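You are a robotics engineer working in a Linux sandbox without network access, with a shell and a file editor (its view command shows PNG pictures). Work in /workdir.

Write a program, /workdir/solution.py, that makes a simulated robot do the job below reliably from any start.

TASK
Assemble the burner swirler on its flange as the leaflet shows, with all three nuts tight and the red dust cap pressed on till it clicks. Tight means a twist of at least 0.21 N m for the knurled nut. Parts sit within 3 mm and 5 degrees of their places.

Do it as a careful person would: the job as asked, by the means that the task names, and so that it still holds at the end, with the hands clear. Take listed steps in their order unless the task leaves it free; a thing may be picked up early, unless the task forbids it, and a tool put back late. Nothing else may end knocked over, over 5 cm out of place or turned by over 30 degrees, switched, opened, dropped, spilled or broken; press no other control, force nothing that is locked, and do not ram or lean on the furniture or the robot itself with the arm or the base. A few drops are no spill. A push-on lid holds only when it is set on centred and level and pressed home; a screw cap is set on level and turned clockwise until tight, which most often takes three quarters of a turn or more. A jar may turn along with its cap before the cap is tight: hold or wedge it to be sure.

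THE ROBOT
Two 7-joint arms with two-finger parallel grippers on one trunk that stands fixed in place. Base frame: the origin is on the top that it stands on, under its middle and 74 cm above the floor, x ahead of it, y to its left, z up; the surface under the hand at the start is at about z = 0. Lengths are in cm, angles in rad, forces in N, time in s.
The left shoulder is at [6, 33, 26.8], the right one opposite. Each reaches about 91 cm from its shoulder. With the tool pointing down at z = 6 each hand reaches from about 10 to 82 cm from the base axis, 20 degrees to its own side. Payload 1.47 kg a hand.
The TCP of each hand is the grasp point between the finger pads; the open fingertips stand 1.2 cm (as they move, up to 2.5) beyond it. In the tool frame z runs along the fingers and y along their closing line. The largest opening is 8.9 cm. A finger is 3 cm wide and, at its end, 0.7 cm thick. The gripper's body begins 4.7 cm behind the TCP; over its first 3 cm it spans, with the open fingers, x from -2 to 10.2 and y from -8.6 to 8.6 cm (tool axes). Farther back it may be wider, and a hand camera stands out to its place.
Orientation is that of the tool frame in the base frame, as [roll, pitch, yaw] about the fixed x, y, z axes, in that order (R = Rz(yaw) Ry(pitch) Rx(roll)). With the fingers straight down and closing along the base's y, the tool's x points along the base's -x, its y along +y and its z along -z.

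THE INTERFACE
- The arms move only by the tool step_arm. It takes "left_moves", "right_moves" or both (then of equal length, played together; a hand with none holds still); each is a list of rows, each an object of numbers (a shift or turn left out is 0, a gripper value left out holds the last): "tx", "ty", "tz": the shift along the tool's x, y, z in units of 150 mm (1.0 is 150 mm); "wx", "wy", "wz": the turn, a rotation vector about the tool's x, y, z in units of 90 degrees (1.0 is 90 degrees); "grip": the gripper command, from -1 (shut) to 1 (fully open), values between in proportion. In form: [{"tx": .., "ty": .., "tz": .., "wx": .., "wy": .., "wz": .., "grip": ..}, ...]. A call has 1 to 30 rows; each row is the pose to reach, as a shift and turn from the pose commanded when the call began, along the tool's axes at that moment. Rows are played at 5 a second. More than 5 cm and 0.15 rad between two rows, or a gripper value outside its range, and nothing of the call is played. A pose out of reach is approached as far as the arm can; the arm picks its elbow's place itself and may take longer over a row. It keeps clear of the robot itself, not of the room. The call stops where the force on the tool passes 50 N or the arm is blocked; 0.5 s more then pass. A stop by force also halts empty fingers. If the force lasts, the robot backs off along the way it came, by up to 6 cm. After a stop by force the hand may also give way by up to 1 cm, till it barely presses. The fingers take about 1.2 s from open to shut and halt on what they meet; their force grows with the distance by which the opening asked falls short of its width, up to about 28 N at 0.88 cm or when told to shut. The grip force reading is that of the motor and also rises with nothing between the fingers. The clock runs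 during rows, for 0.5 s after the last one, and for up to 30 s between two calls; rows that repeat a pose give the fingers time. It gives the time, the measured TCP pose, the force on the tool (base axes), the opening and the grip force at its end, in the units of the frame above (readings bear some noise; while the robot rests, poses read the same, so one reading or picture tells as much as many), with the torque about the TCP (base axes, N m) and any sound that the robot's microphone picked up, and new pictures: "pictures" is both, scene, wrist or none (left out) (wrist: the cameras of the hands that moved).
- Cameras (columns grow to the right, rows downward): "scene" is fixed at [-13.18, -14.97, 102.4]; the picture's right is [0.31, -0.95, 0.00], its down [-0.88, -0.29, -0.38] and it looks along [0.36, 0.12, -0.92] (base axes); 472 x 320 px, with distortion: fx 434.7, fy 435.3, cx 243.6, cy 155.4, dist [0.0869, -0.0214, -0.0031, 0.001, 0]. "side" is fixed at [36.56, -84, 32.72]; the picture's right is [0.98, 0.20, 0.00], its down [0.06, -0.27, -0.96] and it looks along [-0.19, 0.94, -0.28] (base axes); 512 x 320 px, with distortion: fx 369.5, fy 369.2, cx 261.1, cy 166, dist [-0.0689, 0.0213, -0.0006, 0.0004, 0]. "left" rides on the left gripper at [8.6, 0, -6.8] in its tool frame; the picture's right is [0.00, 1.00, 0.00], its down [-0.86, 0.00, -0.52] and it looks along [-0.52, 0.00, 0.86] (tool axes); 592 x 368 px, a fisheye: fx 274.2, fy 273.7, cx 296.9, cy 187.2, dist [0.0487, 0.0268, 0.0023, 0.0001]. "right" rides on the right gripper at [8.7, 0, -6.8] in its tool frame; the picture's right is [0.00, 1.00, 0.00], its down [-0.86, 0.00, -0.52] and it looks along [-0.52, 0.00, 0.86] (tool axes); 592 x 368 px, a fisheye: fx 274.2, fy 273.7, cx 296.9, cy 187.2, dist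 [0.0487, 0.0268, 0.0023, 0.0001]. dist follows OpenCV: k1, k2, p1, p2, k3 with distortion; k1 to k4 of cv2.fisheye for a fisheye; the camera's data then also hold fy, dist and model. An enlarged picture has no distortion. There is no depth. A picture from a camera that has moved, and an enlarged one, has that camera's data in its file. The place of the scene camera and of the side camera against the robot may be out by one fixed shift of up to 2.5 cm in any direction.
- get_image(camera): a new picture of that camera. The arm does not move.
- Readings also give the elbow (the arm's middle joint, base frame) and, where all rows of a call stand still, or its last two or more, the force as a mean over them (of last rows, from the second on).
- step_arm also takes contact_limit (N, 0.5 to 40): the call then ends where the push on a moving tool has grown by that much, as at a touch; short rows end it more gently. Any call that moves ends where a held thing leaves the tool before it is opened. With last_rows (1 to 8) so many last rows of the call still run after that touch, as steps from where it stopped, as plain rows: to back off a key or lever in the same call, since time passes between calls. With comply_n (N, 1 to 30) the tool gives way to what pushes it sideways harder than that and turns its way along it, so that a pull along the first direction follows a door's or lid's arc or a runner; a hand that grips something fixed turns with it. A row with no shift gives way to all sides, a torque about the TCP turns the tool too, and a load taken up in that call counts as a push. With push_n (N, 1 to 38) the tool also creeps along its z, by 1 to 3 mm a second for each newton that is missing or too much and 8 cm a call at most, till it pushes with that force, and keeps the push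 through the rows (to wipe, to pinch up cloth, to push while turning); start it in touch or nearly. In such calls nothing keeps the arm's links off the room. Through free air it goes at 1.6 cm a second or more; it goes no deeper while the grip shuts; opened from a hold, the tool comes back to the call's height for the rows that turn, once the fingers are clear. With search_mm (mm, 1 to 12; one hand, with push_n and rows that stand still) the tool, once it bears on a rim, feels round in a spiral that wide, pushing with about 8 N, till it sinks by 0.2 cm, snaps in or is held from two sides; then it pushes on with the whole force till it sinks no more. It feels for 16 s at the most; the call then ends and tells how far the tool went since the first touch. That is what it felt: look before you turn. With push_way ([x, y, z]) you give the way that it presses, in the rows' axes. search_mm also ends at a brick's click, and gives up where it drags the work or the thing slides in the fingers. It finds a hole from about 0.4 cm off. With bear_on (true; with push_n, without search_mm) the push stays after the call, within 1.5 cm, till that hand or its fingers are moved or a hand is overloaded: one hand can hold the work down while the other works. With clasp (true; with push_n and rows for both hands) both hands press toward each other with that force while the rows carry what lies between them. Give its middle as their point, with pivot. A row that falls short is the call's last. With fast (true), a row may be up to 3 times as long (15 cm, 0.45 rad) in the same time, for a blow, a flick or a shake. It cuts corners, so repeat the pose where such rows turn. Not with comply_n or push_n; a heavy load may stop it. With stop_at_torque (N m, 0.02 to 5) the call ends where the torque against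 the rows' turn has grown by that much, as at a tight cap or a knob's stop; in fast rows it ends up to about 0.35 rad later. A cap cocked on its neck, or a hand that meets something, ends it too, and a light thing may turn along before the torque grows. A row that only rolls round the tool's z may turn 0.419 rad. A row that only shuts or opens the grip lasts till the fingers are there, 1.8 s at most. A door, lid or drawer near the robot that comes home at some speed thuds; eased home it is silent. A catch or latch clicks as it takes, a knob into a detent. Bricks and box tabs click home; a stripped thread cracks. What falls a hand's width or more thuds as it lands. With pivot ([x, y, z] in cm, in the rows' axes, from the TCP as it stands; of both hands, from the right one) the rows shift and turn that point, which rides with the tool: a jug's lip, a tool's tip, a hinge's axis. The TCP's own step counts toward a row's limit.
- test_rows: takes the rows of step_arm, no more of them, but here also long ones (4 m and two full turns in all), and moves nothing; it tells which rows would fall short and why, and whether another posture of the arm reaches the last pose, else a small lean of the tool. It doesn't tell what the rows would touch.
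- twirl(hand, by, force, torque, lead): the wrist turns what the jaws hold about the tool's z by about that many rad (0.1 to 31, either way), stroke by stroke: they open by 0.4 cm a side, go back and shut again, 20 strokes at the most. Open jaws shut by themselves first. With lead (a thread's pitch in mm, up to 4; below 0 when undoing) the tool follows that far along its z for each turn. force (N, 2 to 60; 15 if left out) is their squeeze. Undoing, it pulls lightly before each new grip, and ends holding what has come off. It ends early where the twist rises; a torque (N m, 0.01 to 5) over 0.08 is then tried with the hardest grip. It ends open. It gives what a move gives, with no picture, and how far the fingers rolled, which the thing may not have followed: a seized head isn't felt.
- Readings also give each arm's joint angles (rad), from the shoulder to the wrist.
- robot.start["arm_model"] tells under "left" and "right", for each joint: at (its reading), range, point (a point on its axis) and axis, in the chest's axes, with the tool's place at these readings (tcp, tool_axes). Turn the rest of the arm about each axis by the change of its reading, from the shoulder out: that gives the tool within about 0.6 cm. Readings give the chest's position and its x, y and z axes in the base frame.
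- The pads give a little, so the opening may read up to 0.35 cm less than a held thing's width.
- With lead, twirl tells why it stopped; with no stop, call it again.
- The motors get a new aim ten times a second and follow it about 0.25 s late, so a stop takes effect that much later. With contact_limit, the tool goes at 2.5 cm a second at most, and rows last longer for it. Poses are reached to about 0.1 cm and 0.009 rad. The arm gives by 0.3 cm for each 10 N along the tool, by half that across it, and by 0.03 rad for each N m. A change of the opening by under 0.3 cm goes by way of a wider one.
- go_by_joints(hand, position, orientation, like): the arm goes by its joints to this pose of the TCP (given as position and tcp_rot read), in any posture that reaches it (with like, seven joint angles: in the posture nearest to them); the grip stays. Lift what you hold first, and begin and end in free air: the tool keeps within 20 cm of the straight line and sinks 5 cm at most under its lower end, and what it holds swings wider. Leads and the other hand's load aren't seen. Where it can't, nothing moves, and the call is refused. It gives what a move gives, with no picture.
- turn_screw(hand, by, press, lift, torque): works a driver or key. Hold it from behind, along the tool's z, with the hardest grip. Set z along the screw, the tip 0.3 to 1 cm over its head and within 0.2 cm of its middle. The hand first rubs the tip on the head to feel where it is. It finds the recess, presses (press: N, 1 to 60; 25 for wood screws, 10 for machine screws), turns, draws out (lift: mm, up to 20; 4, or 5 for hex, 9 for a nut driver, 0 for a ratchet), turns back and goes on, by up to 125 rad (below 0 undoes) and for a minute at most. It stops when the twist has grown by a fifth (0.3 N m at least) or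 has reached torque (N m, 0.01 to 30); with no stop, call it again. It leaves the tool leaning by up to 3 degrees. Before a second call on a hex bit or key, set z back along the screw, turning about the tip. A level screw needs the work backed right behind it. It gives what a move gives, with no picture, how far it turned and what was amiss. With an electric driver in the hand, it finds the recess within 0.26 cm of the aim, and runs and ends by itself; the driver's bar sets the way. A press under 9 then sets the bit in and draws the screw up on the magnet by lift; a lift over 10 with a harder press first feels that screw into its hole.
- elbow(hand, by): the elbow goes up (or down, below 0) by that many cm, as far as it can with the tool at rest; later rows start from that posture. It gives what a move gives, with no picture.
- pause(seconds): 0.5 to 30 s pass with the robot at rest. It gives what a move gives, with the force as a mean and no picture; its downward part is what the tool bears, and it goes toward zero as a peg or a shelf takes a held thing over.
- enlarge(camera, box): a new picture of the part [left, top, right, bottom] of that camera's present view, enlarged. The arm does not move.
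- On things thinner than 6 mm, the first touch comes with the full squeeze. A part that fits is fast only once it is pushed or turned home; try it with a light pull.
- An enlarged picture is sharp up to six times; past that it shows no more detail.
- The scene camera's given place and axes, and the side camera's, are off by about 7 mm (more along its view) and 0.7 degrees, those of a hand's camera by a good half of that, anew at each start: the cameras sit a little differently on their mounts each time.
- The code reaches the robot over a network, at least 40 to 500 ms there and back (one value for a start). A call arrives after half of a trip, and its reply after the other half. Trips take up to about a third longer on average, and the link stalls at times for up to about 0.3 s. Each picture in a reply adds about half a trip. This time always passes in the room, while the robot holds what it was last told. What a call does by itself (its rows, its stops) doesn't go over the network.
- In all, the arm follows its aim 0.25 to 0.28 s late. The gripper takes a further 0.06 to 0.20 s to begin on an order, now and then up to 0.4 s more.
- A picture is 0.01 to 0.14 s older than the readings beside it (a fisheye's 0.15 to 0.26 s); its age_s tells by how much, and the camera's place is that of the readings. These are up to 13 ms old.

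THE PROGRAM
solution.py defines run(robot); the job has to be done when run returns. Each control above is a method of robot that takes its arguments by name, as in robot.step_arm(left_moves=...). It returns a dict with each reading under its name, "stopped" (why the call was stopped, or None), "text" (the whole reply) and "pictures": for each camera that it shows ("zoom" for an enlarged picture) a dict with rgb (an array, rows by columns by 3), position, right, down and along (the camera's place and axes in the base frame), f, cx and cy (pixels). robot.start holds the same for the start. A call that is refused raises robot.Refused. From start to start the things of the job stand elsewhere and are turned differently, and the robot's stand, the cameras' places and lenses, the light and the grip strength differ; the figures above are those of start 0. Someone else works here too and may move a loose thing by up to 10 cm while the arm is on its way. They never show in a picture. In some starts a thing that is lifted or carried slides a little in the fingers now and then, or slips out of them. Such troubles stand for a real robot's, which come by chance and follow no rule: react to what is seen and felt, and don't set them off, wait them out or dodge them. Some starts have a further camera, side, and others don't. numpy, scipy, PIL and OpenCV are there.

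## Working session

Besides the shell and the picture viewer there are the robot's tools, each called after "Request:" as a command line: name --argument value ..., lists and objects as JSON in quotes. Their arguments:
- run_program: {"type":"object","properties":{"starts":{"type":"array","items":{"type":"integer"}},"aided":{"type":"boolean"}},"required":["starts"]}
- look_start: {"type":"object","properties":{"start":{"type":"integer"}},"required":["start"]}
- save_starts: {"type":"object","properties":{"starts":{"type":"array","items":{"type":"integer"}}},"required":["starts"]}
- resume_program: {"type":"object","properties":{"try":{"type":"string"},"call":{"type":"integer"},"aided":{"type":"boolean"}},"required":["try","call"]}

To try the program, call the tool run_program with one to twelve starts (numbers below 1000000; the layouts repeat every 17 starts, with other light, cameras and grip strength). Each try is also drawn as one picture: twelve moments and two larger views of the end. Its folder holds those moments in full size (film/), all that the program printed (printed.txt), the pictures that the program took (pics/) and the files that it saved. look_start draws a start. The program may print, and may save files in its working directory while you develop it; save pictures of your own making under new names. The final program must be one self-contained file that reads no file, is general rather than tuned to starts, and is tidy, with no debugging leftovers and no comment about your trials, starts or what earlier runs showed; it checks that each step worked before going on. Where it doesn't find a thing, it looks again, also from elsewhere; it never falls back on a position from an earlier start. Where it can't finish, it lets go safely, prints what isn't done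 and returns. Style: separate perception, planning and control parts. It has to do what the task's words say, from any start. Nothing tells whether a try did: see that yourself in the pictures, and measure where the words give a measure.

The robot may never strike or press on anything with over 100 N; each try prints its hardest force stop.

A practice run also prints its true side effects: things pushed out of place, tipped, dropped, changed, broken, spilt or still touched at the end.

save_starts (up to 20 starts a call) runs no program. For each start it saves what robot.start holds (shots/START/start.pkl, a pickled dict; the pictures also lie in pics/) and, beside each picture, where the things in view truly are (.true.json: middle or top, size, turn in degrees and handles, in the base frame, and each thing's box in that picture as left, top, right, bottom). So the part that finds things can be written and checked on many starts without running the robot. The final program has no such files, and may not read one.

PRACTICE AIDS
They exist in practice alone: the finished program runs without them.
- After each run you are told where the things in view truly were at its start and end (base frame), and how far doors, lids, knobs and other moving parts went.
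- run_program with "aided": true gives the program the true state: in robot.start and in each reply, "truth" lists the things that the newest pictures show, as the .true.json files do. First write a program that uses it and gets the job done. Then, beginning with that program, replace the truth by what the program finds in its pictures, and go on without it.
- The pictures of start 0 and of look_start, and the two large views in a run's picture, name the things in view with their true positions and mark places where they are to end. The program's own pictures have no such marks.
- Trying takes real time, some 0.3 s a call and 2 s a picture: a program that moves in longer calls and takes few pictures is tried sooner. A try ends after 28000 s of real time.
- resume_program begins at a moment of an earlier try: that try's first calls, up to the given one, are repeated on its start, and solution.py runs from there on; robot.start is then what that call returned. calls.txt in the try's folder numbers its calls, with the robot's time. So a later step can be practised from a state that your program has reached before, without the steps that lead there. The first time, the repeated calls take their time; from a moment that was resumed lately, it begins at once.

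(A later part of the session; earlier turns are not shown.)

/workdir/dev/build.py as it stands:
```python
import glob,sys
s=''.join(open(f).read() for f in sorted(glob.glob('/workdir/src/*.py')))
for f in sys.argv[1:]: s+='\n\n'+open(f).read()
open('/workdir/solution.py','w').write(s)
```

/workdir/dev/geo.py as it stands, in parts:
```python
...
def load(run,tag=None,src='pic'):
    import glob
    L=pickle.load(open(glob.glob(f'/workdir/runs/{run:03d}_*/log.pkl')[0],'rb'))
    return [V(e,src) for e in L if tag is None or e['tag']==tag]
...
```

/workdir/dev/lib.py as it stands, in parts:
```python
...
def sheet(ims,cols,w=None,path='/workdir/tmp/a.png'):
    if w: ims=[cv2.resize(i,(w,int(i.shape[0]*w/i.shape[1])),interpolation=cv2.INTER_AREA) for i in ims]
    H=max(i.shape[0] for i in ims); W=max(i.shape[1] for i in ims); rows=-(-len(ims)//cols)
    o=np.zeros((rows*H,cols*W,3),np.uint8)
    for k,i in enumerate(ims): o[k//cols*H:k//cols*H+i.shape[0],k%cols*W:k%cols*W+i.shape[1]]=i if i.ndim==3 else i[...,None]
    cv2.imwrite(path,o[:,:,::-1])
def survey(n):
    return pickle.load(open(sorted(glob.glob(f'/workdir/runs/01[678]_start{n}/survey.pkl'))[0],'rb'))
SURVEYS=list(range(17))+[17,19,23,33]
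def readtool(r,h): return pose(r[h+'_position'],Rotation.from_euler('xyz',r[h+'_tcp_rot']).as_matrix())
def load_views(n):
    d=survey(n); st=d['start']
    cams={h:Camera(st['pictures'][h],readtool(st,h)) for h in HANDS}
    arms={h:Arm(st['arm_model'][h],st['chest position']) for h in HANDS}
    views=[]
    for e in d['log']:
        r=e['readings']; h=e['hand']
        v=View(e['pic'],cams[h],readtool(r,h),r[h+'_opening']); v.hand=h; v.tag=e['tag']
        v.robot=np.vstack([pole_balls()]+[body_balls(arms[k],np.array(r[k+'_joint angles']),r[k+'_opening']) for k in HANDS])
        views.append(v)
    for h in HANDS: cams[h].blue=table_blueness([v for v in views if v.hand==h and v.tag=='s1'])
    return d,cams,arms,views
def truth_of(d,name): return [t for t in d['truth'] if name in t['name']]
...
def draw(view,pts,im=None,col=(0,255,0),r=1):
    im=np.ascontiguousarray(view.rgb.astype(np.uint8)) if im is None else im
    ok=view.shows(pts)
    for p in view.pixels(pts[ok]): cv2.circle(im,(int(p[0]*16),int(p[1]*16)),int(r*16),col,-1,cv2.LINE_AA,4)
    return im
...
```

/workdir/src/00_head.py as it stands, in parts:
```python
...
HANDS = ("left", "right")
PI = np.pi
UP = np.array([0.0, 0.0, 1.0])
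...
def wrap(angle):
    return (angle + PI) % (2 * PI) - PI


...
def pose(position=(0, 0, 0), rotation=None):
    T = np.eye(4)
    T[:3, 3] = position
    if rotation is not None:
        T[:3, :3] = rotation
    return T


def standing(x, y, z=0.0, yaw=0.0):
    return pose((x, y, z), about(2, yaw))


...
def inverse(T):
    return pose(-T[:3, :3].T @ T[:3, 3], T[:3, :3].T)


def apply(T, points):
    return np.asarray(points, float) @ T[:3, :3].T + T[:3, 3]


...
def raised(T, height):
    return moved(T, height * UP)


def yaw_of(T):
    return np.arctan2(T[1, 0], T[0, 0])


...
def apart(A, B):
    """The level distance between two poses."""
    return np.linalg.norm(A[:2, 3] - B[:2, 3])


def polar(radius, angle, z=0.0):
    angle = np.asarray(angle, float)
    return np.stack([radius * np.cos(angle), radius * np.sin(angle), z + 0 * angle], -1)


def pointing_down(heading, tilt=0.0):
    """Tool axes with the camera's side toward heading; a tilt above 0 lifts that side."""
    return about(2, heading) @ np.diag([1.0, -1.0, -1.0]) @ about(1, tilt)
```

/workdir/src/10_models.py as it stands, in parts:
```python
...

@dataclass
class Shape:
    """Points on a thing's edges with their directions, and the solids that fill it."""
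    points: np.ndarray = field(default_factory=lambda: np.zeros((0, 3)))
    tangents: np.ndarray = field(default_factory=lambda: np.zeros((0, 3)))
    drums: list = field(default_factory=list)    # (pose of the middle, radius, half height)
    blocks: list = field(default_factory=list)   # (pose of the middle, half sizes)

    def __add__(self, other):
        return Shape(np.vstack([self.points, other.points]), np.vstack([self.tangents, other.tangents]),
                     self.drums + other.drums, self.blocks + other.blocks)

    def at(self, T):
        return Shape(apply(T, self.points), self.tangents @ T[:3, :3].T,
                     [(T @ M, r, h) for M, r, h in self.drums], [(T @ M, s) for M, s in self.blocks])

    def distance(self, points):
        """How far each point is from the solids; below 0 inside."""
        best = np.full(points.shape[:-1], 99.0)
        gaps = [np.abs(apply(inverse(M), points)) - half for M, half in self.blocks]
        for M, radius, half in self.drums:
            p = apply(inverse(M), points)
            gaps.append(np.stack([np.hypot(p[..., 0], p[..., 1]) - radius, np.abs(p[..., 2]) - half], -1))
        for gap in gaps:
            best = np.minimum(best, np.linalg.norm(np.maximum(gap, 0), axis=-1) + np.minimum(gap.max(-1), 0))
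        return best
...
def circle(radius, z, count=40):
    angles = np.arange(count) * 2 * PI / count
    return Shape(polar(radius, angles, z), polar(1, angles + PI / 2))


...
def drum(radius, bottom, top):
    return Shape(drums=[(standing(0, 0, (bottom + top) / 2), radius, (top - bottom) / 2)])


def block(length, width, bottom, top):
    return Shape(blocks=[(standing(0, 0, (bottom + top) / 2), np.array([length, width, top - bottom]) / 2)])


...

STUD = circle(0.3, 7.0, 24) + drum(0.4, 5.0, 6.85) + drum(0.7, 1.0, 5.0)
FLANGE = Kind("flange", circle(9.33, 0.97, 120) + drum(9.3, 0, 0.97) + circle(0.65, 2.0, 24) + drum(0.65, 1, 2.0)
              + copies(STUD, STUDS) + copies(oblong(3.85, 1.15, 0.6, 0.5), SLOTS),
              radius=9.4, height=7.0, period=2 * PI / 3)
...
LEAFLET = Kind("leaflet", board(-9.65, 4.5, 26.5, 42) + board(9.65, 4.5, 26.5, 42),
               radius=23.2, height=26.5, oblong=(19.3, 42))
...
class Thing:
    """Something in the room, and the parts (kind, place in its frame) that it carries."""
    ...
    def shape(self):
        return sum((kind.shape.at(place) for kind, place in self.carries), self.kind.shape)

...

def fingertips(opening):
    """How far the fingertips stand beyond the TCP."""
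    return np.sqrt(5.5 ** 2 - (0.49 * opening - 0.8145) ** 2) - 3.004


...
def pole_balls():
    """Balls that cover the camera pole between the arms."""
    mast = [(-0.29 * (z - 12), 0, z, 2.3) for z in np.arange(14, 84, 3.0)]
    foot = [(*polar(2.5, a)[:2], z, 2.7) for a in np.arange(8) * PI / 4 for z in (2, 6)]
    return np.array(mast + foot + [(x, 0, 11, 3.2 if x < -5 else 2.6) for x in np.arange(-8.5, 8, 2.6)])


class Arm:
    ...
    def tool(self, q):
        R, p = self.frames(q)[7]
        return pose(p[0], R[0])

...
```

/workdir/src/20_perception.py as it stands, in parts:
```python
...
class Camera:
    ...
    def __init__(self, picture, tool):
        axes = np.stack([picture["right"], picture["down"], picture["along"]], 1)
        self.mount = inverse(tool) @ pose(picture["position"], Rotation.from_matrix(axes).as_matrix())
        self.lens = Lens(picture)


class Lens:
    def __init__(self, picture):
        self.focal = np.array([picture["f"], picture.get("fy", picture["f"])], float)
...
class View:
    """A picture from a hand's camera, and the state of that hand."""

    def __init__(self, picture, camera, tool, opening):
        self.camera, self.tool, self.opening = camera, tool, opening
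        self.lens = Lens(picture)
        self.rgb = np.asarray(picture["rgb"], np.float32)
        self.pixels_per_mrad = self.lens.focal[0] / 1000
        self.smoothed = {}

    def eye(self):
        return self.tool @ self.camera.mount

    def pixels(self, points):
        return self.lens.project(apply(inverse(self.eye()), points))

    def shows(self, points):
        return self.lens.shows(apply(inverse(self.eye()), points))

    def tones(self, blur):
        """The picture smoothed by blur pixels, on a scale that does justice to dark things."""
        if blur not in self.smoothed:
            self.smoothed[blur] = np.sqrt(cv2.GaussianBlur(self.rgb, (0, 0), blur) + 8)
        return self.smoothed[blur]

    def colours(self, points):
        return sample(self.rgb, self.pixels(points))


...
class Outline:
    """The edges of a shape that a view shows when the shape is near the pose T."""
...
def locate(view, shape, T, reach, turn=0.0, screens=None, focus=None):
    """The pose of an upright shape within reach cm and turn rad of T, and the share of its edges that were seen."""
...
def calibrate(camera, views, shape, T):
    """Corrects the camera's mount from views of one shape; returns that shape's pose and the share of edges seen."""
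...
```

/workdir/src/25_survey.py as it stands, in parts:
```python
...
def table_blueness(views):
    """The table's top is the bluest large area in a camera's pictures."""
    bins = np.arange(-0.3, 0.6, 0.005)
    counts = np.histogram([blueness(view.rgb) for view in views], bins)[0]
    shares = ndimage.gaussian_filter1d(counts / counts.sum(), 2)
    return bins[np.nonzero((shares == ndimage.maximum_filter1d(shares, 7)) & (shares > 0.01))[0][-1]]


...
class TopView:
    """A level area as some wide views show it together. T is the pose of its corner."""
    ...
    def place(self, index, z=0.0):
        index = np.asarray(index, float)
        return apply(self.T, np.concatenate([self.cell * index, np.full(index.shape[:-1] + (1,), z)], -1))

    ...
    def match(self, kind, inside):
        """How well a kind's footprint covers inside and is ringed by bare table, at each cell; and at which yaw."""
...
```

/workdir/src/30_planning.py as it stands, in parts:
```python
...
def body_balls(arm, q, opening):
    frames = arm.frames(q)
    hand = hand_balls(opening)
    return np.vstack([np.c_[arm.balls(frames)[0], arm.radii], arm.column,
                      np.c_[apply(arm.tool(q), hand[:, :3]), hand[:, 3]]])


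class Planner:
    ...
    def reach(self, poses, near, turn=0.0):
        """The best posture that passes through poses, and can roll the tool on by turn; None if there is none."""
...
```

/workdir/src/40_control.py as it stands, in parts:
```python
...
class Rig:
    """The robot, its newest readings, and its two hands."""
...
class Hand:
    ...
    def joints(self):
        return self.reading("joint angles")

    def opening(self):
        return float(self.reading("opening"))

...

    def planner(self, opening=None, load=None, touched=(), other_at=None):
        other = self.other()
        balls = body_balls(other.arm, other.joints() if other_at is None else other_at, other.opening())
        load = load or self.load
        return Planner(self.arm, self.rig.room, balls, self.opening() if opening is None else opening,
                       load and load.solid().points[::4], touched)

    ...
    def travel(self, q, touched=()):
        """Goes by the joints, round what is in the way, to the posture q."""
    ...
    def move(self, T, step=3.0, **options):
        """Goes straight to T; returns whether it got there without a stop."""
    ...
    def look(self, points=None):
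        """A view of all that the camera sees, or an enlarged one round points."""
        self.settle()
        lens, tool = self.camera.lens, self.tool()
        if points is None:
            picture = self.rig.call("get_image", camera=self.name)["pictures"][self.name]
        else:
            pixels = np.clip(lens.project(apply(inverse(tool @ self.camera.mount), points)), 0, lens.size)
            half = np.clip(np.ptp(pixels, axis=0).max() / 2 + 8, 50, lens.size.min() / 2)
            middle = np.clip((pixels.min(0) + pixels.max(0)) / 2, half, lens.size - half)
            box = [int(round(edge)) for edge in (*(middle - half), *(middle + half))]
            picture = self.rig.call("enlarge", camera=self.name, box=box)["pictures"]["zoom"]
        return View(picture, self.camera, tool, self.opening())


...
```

View /workdir/tmp/a.png

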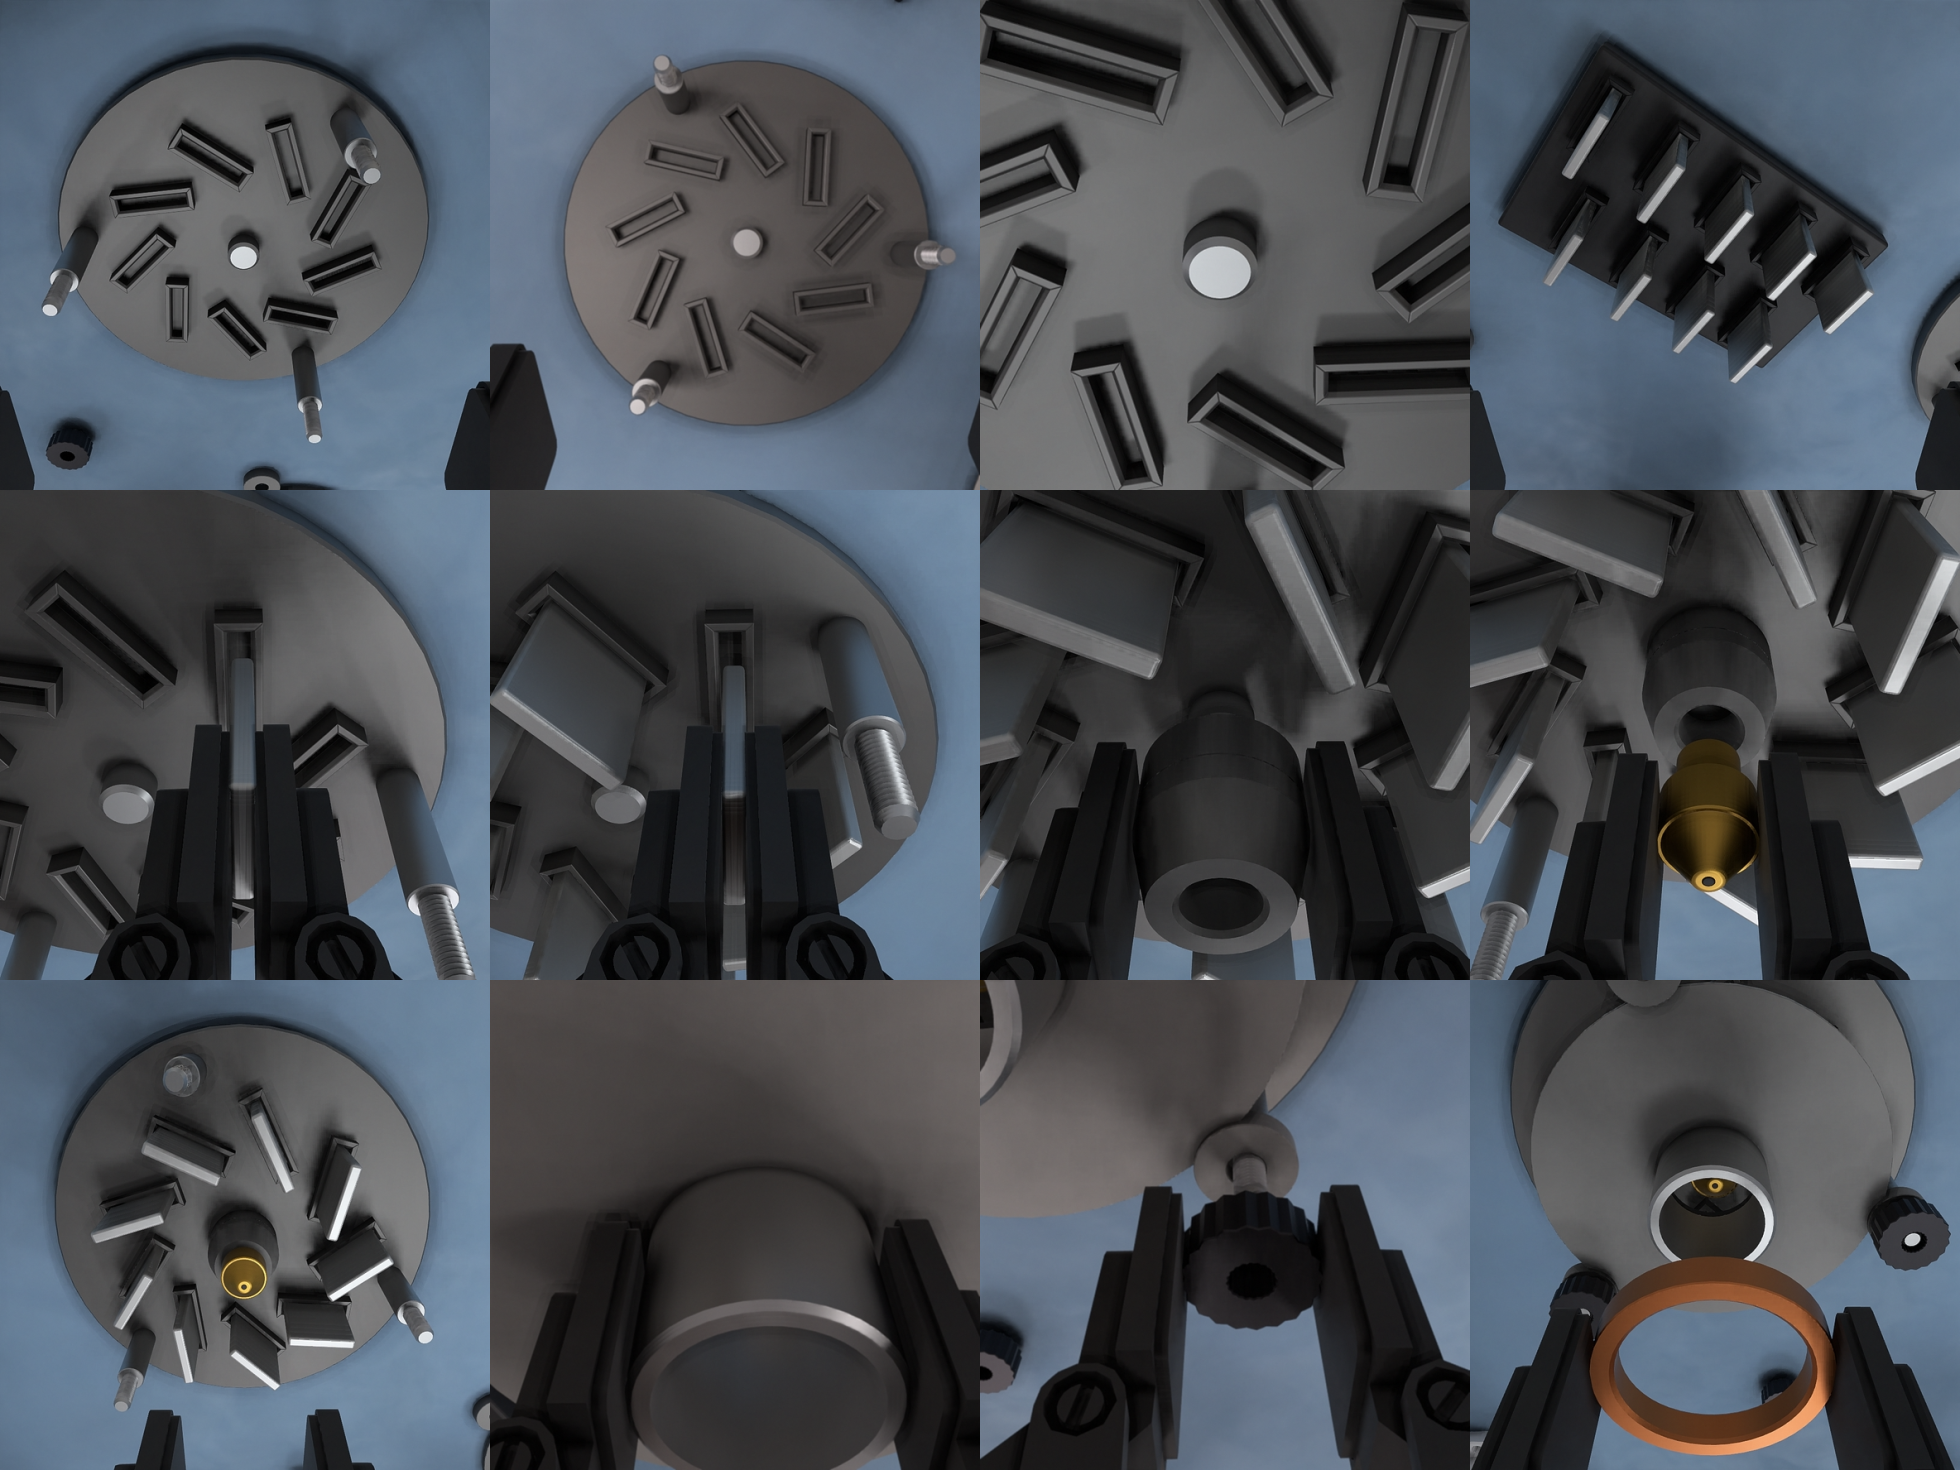

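```bash
cd /workdir && python3 - <<'E'
s=open('src/30_planning.py').read()
a=s.index('@dataclass\nclass Room'); b=s.index('@dataclass\nclass Reach')
s=s[:a]+s[b:]
open('src/30_planning.py','w').write(s)

s=open('src/10_models.py').read()
s=s.replace('''def fingertips(opening):''','''@dataclass
class Room:
    """The table, what stands in the way on it and round it, and the things of the job."""
    table: np.ndarray = None          # the pose of a corner of its top
    size: np.ndarray = None
    fixtures: Shape = field(default_factory=Shape)
    clutter: np.ndarray = None        # the distance to whatever else is on the table, on a 1 cm grid
    things: list = field(default_factory=list)

    CLUTTER_HEIGHT = 14.0

    def distance(self, points):
        """How far each point is from all that is not part of the job, less what that may be off by."""
        best = self.fixtures.distance(points)
        if self.clutter is not None:
            p = np.moveaxis(apply(inverse(self.table), points), -1, 0)
            gap = ndimage.map_coordinates(self.clutter, p[:2], order=1, mode="nearest")
            best = np.minimum(best, np.hypot(gap, np.maximum(p[2] - self.CLUTTER_HEIGHT, 0)))
        return best - 0.8

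    def of_kind(self, kind):
        return [thing for thing in self.things if thing.kind is kind]


def fingertips(opening):''')
s=s.replace("STUD = circle(0.3, 7.0, 24) + drum(0.4, 5.0, 6.85)","STUD = circle(0.3, 7.0, 24) + circle(0.7, 5.0, 24) + drum(0.4, 5.0, 6.85)")
open('src/10_models.py','w').write(s)

s=open('src/20_perception.py').read()
s=s.replace('''    """A picture from a hand's camera, and the state of that hand."""

    def __init__(self, picture, camera, tool, opening):
        self.camera, self.tool, self.opening = camera, tool, opening
''','''    """A picture from a hand's camera, the state of that hand, and balls that cover the robot."""

    def __init__(self, picture, camera, tool, opening, robot=None):
        self.camera, self.tool, self.opening, self.robot = camera, tool, opening, robot
''')
s=s.replace('''        self.lens = Lens(picture)


class Lens''','''        self.lens = Lens(picture)
        self.blue = None    # how blue the table looks to it


class Lens''')
open('src/20_perception.py','w').write(s)

s=open('src/40_control.py').read()
s=s.replace('''        return View(picture, self.camera, tool, self.opening())''','''        return View(picture, self.camera, tool, self.opening(), np.vstack([pole_balls(), self.balls(), self.other().balls()]))''')
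s=s.replace('''    def planner(self, opening=None, load=None, touched=(), other_at=None):
        other = self.other()
        balls = body_balls(other.arm, other.joints() if other_at is None else other_at, other.opening())
''','''    def balls(self, q=None):
        return body_balls(self.arm, self.joints() if q is None else q, self.opening())

    def planner(self, opening=None, load=None, touched=(), other_at=None):
        balls = self.other().balls(other_at)
''')
open('src/40_control.py','w').write(s)

s=open('src/25_survey.py').read()
s+='''
    def best(self, kind, inside):
        """The pose at which a kind matches best, and how well."""
        score, yaw = self.match(kind, inside)
        index = np.unravel_index(score.argmax(), self.shape)
        return standing(*self.place(index), yaw_of(self.T) + yaw[index]), score[index]


def surroundings(table, size):
    """Walls along the table's edges ahead of the robot and to its left; something low some way beyond the others."""
    solids, middle = Shape(), table @ standing(*size / 2)
    for quarter in range(4):
        edge = middle @ standing(0, 0, 0, quarter * PI / 2) @ standing(size[quarter % 2] / 2, 0)
        away, height = (0, 200) if abs(wrap(yaw_of(edge) - PI / 5)) < PI / 2 else (12, 15)
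        solids += block(100, 400, -50, height).at(edge @ standing(50 + away, 0))
    return solids


def map_room(views):
    """The table, the walls, the leaflet and the flange as wide views show them, and the top view of the table."""
    table, size = TopView(views, standing(-45, -85), (160, 200), 0.6).table()
    top = TopView(views, table, size)
    room = Room(table, size, surroundings(table, size))
    coarse = TopView(views, table, size, 0.6)
    T, score = coarse.best(LEAFLET, 1 - coarse.bare)
    if score > 0.4:
        room.fixtures += LEAFLET.shape.at(T if T[:2, 0] @ T[:2, 3] > 0 else T @ standing(0, 0, 0, PI))
    room.things.append(Thing(FLANGE, top.best(FLANGE, 1 - top.bare)[0]))
    return room, top
'''
open('src/25_survey.py','w').write(s)
E
cat > dev/f_cal.py <<'E'
def run(robot):
    import pickle,time
    rig=Rig(robot); L,R=rig.hands; log=[]; truth={}
    call=rig.call
    def spy(control,**a):
        r=call(control,**a)
        for t in r.get('truth') or []: truth[(t['name'],round(t['centre'][0]),round(t['centre'][1]))]=t
        if control in('get_image','enlarge'):
            log.append(dict(tag=tag,hand=a['camera'],pic=list(r['pictures'].values())[0],readings={k:v for k,v in rig.readings.items() if k not in('pictures','truth')}))
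        return r
    rig.call=spy
    def go(h,p,heading):
        o=h.planner().reach([pose(p,pointing_down(heading))],h.joints())
        if o is None: print('no reach',h.name,p,heading); return False
        h.travel(o.q); return True
    try:
        tag='s1'; views=[]
        for h,st in ((R,(18,-14,36)),(L,(30,30,36))):
            T=h.tool(); out=(T[:3,3]-h.arm.shoulder)*[1,1,0]; r=np.linalg.norm(out)
            p=h.arm.shoulder*[1,1,0]+out/r*min(r,30)+[0,0,36]
            h.move(raised(T,36-T[2,3]),4.5); h.move(pose(p,T[:3,:3]),4.5)
        for h,st in ((R,(18,-14,36)),(L,(30,30,36))):
            az=np.arctan2(st[1]-h.arm.shoulder[1],st[0]-6); mine=[]
            for d in ((135,45,-45,-135) if h is R else (-135,-45,45,135)):
                if go(h,st,az+np.radians(d)): mine.append(h.look())
            h.camera.blue=table_blueness(mine); views+=mine
        rig.room,top=map_room(views); F=rig.room.things[0].T
        for h in rig.hands:
            best=None; pl=h.planner(); pl.fixed=pole_balls()
            for az in np.radians(np.arange(-90,91,15)):
                p=h.arm.shoulder*[1,1,0]+polar(24,az,36)
                for hd in (0,PI/2,-PI/2):
                    o=pl.reach([pose(p,pointing_down(az+hd))],h.joints())
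                    if o:
                        o.cost-=0.15*min(apart(o.T,F),45)
                        if best is None or o.cost<best.cost: best=o
            h.rest=best.q; print(h.name,'rest',best.T[:3,3].round(1),best.q.round(2))
        tag='cal'
        for h in (L,R):
            h.other().travel(h.other().rest)
            az=np.arctan2(*(F[:2,3]-h.arm.shoulder[:2])[::-1])
            for z,ds in ((30,(-120,0,120)),(16,(135,45,-45,-135))):
                for d in ds:
                    if go(h,F[:3,3]+z*UP,az+np.radians(d)): h.look(apply(F,np.vstack([FLANGE.shape.points,circle(10,0).points,circle(8.7,7).points])))
    except Failed as e: print('FAILED',e)
    finally:
        pickle.dump(dict(start=robot.start,log=log,truth=list(truth.values())),open('survey.pkl','wb'))
        print('cpu',time.process_time(),'clock',rig.readings['clock'])
E
python3 dev/build.py dev/f_cal.py && python3 -c "import solution"
```

```text
(no output)
```

Request:
run_program --starts '[0,6,19,16]' --aided true

```text
start 0: the program ran to its end; ended at 96 s after 72 calls; force stops 0; side effects: none; picture: runs/019_start0/film.png
truly, at the start (base frame, cm): burner flange middle [18.9, 6.2, 3.5], turned 82.0 degrees; swirl vane middle [22.5, 35.7, 3.2], turned 0.0 degrees; swirl vane middle [22.5, 32.1, 3.2], turned 0.0 degrees; swirl vane middle [22.5, 28.5, 3.2], turned 0.0 degrees; swirl vane middle [22.5, 24.9, 3.2], turned 0.0 degrees; swirl vane middle [22.5, 21.3, 3.2], turned 0.0 degrees; swirl vane middle [17.1, 33.9, 3.2], turned 0.0 degrees; swirl vane middle [17.1, 30.3, 3.2], turned 0.0 degrees; swirl vane middle [17.1, 26.7, 3.2], turned 0.0 degrees; swirl vane middle [17.1, 23.1, 3.2], turned 0.0 degrees; hub cone middle [30.0, 27.7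, 1.6], turned -17.0 degrees; fuel nozzle middle [15.9, 49.0, 1.6], turned -150.0 degrees; outlet cover middle [23.0, -16.9, 2.0], turned -88.0 degrees; copper seal ring middle [1.7, 23.7, 0.5], turned -18.0 degrees; knurled nut middle [1.6, -18.8, 0.8], turned 71.0 degrees; knurled nut middle [15.0, -31.4, 0.8], turned 96.0 degrees
truly, at the end (base frame, cm): burner flange middle [18.9, 6.2, 3.5], turned 82.0 degrees; swirl vane middle [22.5, 35.7, 3.2], turned 0.0 degrees; swirl vane middle [22.5, 32.1, 3.2], turned 0.0 degrees; swirl vane middle [22.5, 28.5, 3.2], turned 0.0 degrees; swirl vane middle [22.5, 24.9, 3.2], turned 0.0 degrees; swirl vane middle [22.5, 21.3, 3.2], turned 0.0 degrees; swirl vane middle [17.1, 33.9, 3.2], turned 0.0 degrees; swirl vane middle [17.1, 30.3, 3.2], turned 0.0 degrees; swirl vane middle [17.1, 26.7, 3.2], turned 0.0 degrees; swirl vane middle [17.1, 23.1, 3.2], turned 0.0 degrees; hub cone middle [30.0, 27.7, 1.6], turned -17.0 degrees; fuel nozzle middle [15.9, 49.0, 1.6], turned -150.0 degrees; outlet cover middle [23.0, -16.9, 2.0], turned -88.0 degrees; copper seal ring middle [1.7, 23.7, 0.5], turned -18.0 degrees; knurled nut middle [1.6, -18.8, 0.8], turned 71.0 degrees; knurled nut middle [15.0, -31.4, 0.8], turned 96.0 degrees
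left rest [18.  53.8 36. ] [-1.   -0.8  -0.02  2.31 -0.02  1.63  1.6 ]
right rest [ 29.2 -39.2  36. ] [-0.22 -0.8  -0.02  2.31 -0.02  1.63  1.6 ]
cpu 2.768508868 clock 96.1

start 6: the program ran to its end; ended at 104 s after 72 calls; force stops 0; side effects: none; picture: runs/019_start6/film.png
truly, at the start (base frame, cm): burner flange middle [36.8, 17.0, 3.5], turned -136.0 degrees; swirl vane middle [55.1, 40.4, 3.2], turned -53.0 degrees; swirl vane middle [52.3, 38.2, 3.2], turned -53.0 degrees; swirl vane middle [49.4, 36.0, 3.2], turned -53.0 degrees; swirl vane middle [46.5, 33.8, 3.2], turned -53.0 degrees; swirl vane middle [43.7, 31.6, 3.2], turned -53.0 degrees; swirl vane middle [50.4, 43.6, 3.2], turned -53.0 degrees; swirl vane middle [47.5, 41.4, 3.2], turned -53.0 degrees; swirl vane middle [44.7, 39.2, 3.2], turned -53.0 degrees; swirl vane middle [41.8, 37.0, 3.2], turned -53.0 degrees; hub cone middle [71.2, 30.3, 1.6], turned -66.0 degrees; fuel nozzle middle [54.0, 53.7, 1.6], turned -18.0 degrees; outlet cover middle [23.0, -3.3, 2.0], turned 132.0 degrees; copper seal ring middle [57.4, 31.1, 0.5], turned 57.0 degrees; knurled nut middle [-7.3, -4.0, 0.8], turned -77.0 degrees; knurled nut middle [17.0, -26.2, 0.8], turned 110.0 degrees
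truly, at the end (base frame, cm): burner flange middle [36.8, 17.0, 3.5], turned -136.0 degrees; swirl vane middle [55.1, 40.4, 3.2], turned -53.0 degrees; swirl vane middle [52.3, 38.2, 3.2], turned -53.0 degrees; swirl vane middle [49.4, 36.0, 3.2], turned -53.0 degrees; swirl vane middle [46.5, 33.8, 3.2], turned -53.0 degrees; swirl vane middle [43.7, 31.6, 3.2], turned -53.0 degrees; swirl vane middle [50.4, 43.6, 3.2], turned -53.0 degrees; swirl vane middle [47.5, 41.4, 3.2], turned -53.0 degrees; swirl vane middle [44.7, 39.2, 3.2], turned -53.0 degrees; swirl vane middle [41.8, 37.0, 3.2], turned -53.0 degrees; hub cone middle [71.2, 30.3, 1.6], turned -66.0 degrees; fuel nozzle middle [54.0, 53.7, 1.6], turned -18.0 degrees; outlet cover middle [23.0, -3.3, 2.0], turned 132.0 degrees; copper seal ring middle [57.4, 31.1, 0.5], turned 57.0 degrees; knurled nut middle [-7.3, -4.0, 0.8], turned -77.0 degrees; knurled nut middle [17.0, -26.2, 0.8], turned 110.0 degrees
left rest [12.2 56.2 36. ] [-1.27 -0.8  -0.02  2.31 -0.02  1.63  1.6 ]
right rest [ 29.2 -26.8  36. ] [ 0.3  -0.8  -0.02  2.31 -0.02  1.63  1.6 ]
cpu 2.420657892 clock 103.5

start 19: the program ran to its end; ended at 105 s after 72 calls; force stops 0; side effects: none; picture: runs/019_start19/film.png
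truly, at the start (base frame, cm): burner flange middle [31.0, 19.7, 3.5], turned 177.0 degrees; swirl vane middle [25.8, 49.0, 3.2], turned 17.0 degrees; swirl vane middle [26.8, 45.5, 3.2], turned 17.0 degrees; swirl vane middle [27.9, 42.1, 3.2], turned 17.0 degrees; swirl vane middle [28.9, 38.6, 3.2], turned 17.0 degrees; swirl vane middle [30.0, 35.2, 3.2], turned 17.0 degrees; swirl vane middle [21.1, 45.7, 3.2], turned 17.0 degrees; swirl vane middle [22.2, 42.2, 3.2], turned 17.0 degrees; swirl vane middle [23.2, 38.8, 3.2], turned 17.0 degrees; swirl vane middle [24.3, 35.4, 3.2], turned 17.0 degrees; hub cone middle [4.7, 45.3, 1.6], turned 145.0 degrees; fuel nozzle middle [20.6, 77.4, 1.6], turned 156.0 degrees; outlet cover middle [22.5, -1.5, 2.0], turned -12.0 degrees; copper seal ring middle [31.0, 62.3, 0.5], turned -150.0 degrees; knurled nut middle [9.8, 24.9, 0.8], turned -155.0 degrees; knurled nut middle [41.3, 4.3, 0.8], turned 57.0 degrees
truly, at the end (base frame, cm): burner flange middle [31.0, 19.7, 3.5], turned 177.0 degrees; swirl vane middle [25.8, 49.0, 3.2], turned 17.0 degrees; swirl vane middle [26.8, 45.5, 3.2], turned 17.0 degrees; swirl vane middle [27.9, 42.1, 3.2], turned 17.0 degrees; swirl vane middle [28.9, 38.6, 3.2], turned 17.0 degrees; swirl vane middle [30.0, 35.2, 3.2], turned 17.0 degrees; swirl vane middle [21.1, 45.7, 3.2], turned 17.0 degrees; swirl vane middle [22.2, 42.2, 3.2], turned 17.0 degrees; swirl vane middle [23.2, 38.8, 3.2], turned 17.0 degrees; swirl vane middle [24.3, 35.4, 3.2], turned 17.0 degrees; hub cone middle [4.7, 45.3, 1.6], turned 145.0 degrees; fuel nozzle middle [20.6, 77.4, 1.6], turned 156.0 degrees; outlet cover middle [22.5, -1.5, 2.0], turned -12.0 degrees; copper seal ring middle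 [31.0, 62.3, 0.5], turned -150.0 degrees; knurled nut middle [9.8, 24.9, 0.8], turned -155.0 degrees; knurled nut middle [41.3, 4.3, 0.8], turned 57.0 degrees
left rest [ 6. 57. 36.] [-1.53 -0.8  -0.02  2.31 -0.02  1.63  1.6 ]
right rest [ 29.2 -26.8  36. ] [ 0.3  -0.8  -0.02  2.31 -0.02  1.63  1.6 ]
cpu 2.909249137 clock 104.8

start 16: the program ran to its end; ended at 91 s after 52 calls; force stops 0; side effects: none; picture: runs/019_start16/film.png
truly, at the start (base frame, cm): burner flange middle [25.3, 10.5, 3.5], turned -129.0 degrees; swirl vane middle [48.2, 30.5, 3.2], turned -45.0 degrees; swirl vane middle [45.7, 28.0, 3.2], turned -45.0 degrees; swirl vane middle [43.1, 25.5, 3.2], turned -45.0 degrees; swirl vane middle [40.6, 22.9, 3.2], turned -45.0 degrees; swirl vane middle [38.0, 20.4, 3.2], turned -45.0 degrees; swirl vane middle [43.1, 33.1, 3.2], turned -45.0 degrees; swirl vane middle [40.6, 30.5, 3.2], turned -45.0 degrees; swirl vane middle [38.0, 28.0, 3.2], turned -45.0 degrees; swirl vane middle [35.5, 25.5, 3.2], turned -45.0 degrees; hub cone middle [44.6, 13.4, 1.6], turned -75.0 degrees; fuel nozzle middle [23.0, 29.6, 1.6], turned -157.0 degrees; outlet cover middle [14.4, -15.3, 2.0], turned -23.0 degrees; copper seal ring middle [51.4, 51.8, 0.5], turned -130.0 degrees; knurled nut middle [-8.3, 3.1, 0.8], turned -93.0 degrees; knurled nut middle [-5.3, -14.9, 0.8], turned 5.0 degrees
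truly, at the end (base frame, cm): burner flange middle [25.3, 10.5, 3.5], turned -129.0 degrees; swirl vane middle [48.2, 30.5, 3.2], turned -45.0 degrees; swirl vane middle [45.7, 28.0, 3.2], turned -45.0 degrees; swirl vane middle [43.1, 25.5, 3.2], turned -45.0 degrees; swirl vane middle [40.6, 22.9, 3.2], turned -45.0 degrees; swirl vane middle [38.0, 20.4, 3.2], turned -45.0 degrees; swirl vane middle [43.1, 33.1, 3.2], turned -45.0 degrees; swirl vane middle [40.6, 30.5, 3.2], turned -45.0 degrees; swirl vane middle [38.0, 28.0, 3.2], turned -45.0 degrees; swirl vane middle [35.5, 25.5, 3.2], turned -45.0 degrees; hub cone middle [44.6, 13.4, 1.6], turned -75.0 degrees; fuel nozzle middle [23.0, 29.6, 1.6], turned -157.0 degrees; outlet cover middle [14.4, -15.3, 2.0], turned -23.0 degrees; copper seal ring middle [51.4, 51.8, 0.5], turned -130.0 degrees; knurled nut middle [-8.3, 3.1, 0.8], turned -93.0 degrees; knurled nut middle [-5.3, -14.9, 0.8], turned 5.0 degrees
left rest [12.2 56.2 36. ] [-1.27 -0.8  -0.02  2.31 -0.02  1.63  1.6 ]
right rest [  6. -57.  36.] [-1.53 -0.8  -0.02  2.31 -0.02  1.63  1.6 ]
FAILED no free way for the arm
cpu 3.972412931 clock 90.5
```

```bash
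cd /workdir && python3 - <<'E'
s=open('dev/lib.py').read()
s=s.replace('''def survey(n):
    return pickle.load(open(sorted(glob.glob(f'/workdir/runs/01[678]_start{n}/survey.pkl'))[0],'rb'))''','''def survey(n,run='01[678]'):
    return pickle.load(open(sorted(glob.glob(f'/workdir/runs/{run}_start{n}/survey.pkl'))[0],'rb'))''')
s=s.replace('''def load_views(n):
    d=survey(n);''','''def load_views(n,run='01[678]'):
    d=survey(n,run);''')
open('dev/lib.py','w').write(s)
E
cat > tmp/v.py <<'E'
exec(open('/workdir/dev/lib.py').read())
ims=[]
for n in (0,6,19,16):
    d,cams,arms,views=load_views(n,'019')
    room,top=map_room(views[:8]); F=room.things[0].T; tr=truth_of(d,'flange')[0]
    for h in HANDS:
        vs=[v for v in views if v.hand==h and v.tag=='cal']
        if not vs: continue
        t=time.time()
        fits=[locate(v,FLANGE.shape,F,1.5,PI/3) for v in vs]; t1=time.time()
        best=max(fits,key=lambda f:f[1]); m0=cams[h].mount.copy()
        Tc,q=calibrate(cams[h],vs,FLANGE.shape,best[0])
        dm=inverse(m0)@cams[h].mount
        print(n,h,len(vs),[(round(np.degrees(yaw_of(f[0])-np.radians(tr['yaw'])+PI/3)%120-60,1),round(f[1],2)) for f in fits].__str__().replace('np.float64',''),'cal',round(q,2),Tc[:2,3]-tr['centre'][:2],dm[:3,3],'%.1f %.1f'%(t1-t,time.time()-t1))
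        fits=[locate(v,FLANGE.shape,Tc,0.3,0.03) for v in vs]
        print('     ',[(f[0][:2,3]-Tc[:2,3]) for f in fits].__str__().replace('array',''),[round(float(f[1]),2) for f in fits])
        if n in(0,19): 
            for k in (0,4): o=Outline(vs[k],FLANGE.shape,Tc); ims.append(draw(vs[k],apply(Tc,o.points),r=0.8))
sheet(ims,4,500)
E
python3 tmp/v.py
```

```text
0 left 7 [((1.0), (0.95)), ((1.0), (0.93)), ((0.4), (0.97)), ((0.3), (0.86)), ((0.4), (0.86)), ((0.5), (0.87)), ((0.4), (0.87))] cal 0.9 [0.04 0.04] [-0.02 -0.07 -0.22] 4.9 0.2
      [([-0.01,  0.  ]), ([0.01, 0.01]), ([0.03, 0.01]), ([ 0.02, -0.01]), ([0.02, 0.02]), ([-0.01, -0.01]), ([0.01, 0.  ])] [0.96, 0.94, 0.95, 0.84, 0.88, 0.87, 0.88]
0 right 7 [((1.2), (0.89)), ((1.0), (0.88)), ((1.1), (0.94)), ((0.8), (0.65)), ((1.0), (0.62)), ((1.3), (0.59)), ((0.8), (0.66))] cal 0.89 [0.04 0.04] [ 0.04 -0.07  0.4 ] 4.7 0.2
      [([-0.  ,  0.01]), ([0.01, 0.02]), ([-0.01, -0.01]), ([0.01, 0.01]), ([0.01, 0.  ]), ([0.  , 0.02]), ([ 0.  , -0.01])] [0.96, 0.95, 0.96, 0.88, 0.88, 0.85, 0.87]
6 left 7 [((0.2), (0.76)), ((0.4), (0.82)), ((0.2), (0.76)), ((2.2), (0.6)), ((40.4), (0.48)), ((2.4), (0.59)), ((1.6), (0.6))] cal 0.89 [-0.    0.02] [ 0.09  0.02 -1.08] 4.6 0.2
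      [([0.02, 0.01]), ([-0.01,  0.  ]), ([0.  , 0.02]), ([ 0.01, -0.01]), ([ 0.03, -0.01]), ([-0.01,  0.01]), ([-0.01, -0.02])] [0.95, 0.98, 0.96, 0.92, 0.85, 0.83, 0.87]
6 right 7 [((0.2), (0.97)), ((0.3), (0.94)), ((0.9), (0.94)), ((0.8), (0.84)), ((0.3), (0.86)), ((0.1), (0.84)), ((0.6), (0.84))] cal 0.89 [ 0.01 -0.  ] [ 0.14 -0.01 -0.2 ] 4.7 0.2
      [([0.  , 0.02]), ([ 0.05, -0.  ]), ([-0.01, -0.03]), ([-0.01,  0.01]), ([-0.03, -0.01]), ([ 0.01, -0.01]), ([-0.02,  0.02])] [0.94, 0.94, 0.95, 0.88, 0.88, 0.83, 0.84]
19 left 7 [((1.1), (0.78)), ((1.2), (0.81)), ((1.0), (0.82)), ((1.6), (0.64)), ((0.4), (0.6)), ((41.5), (0.44)), ((41.5), (0.48))] cal 0.89 [0.04 0.01] [-0.02 -0.1   0.64] 4.5 0.2
      [([ 0.01, -0.02]), ([0.02, 0.  ]), ([0.03, 0.02]), ([ 0.01, -0.  ]), ([-0.  ,  0.05]), ([-0.01,  0.01]), ([-0.02, -0.01])] [0.94, 0.96, 0.95, 0.86, 0.83, 0.88, 0.87]
19 right 7 [((1.1), (0.83)), ((1.1), (0.83)), ((1.1), (0.81)), ((-37.4), (0.57)), ((-36.3), (0.48)), ((1.0), (0.59)), ((2.8), (0.62))] cal 0.9 [0.03 0.02] [-0.5   0.3  -0.67] 4.5 0.2
      [([0.04, 0.02]), ([ 0.05, -0.01]), ([ 0.  , -0.01]), ([-0.01,  0.  ]), ([-0., -0.]), ([-0.01,  0.02]), ([-0.02,  0.01])] [0.96, 0.95, 0.96, 0.88, 0.89, 0.83, 0.86]
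16 left 7 [((0.3), (0.9)), ((0.1), (0.87)), ((0.1), (0.87)), ((0.3), (0.62)), ((-0.8), (0.65)), ((-38.3), (0.49)), ((0.9), (0.69))] cal 0.89 [ 0.04 -0.  ] [-0.31 -0.2   0.29] 4.6 0.3
      [([ 0.02, -0.01]), ([0.04, 0.02]), ([0.05, 0.02]), ([-0.01, -0.01]), ([-0.01,  0.01]), ([-0.01, -0.01]), ([-0.01,  0.  ])] [0.95, 0.95, 0.93, 0.89, 0.88, 0.85, 0.86]
```

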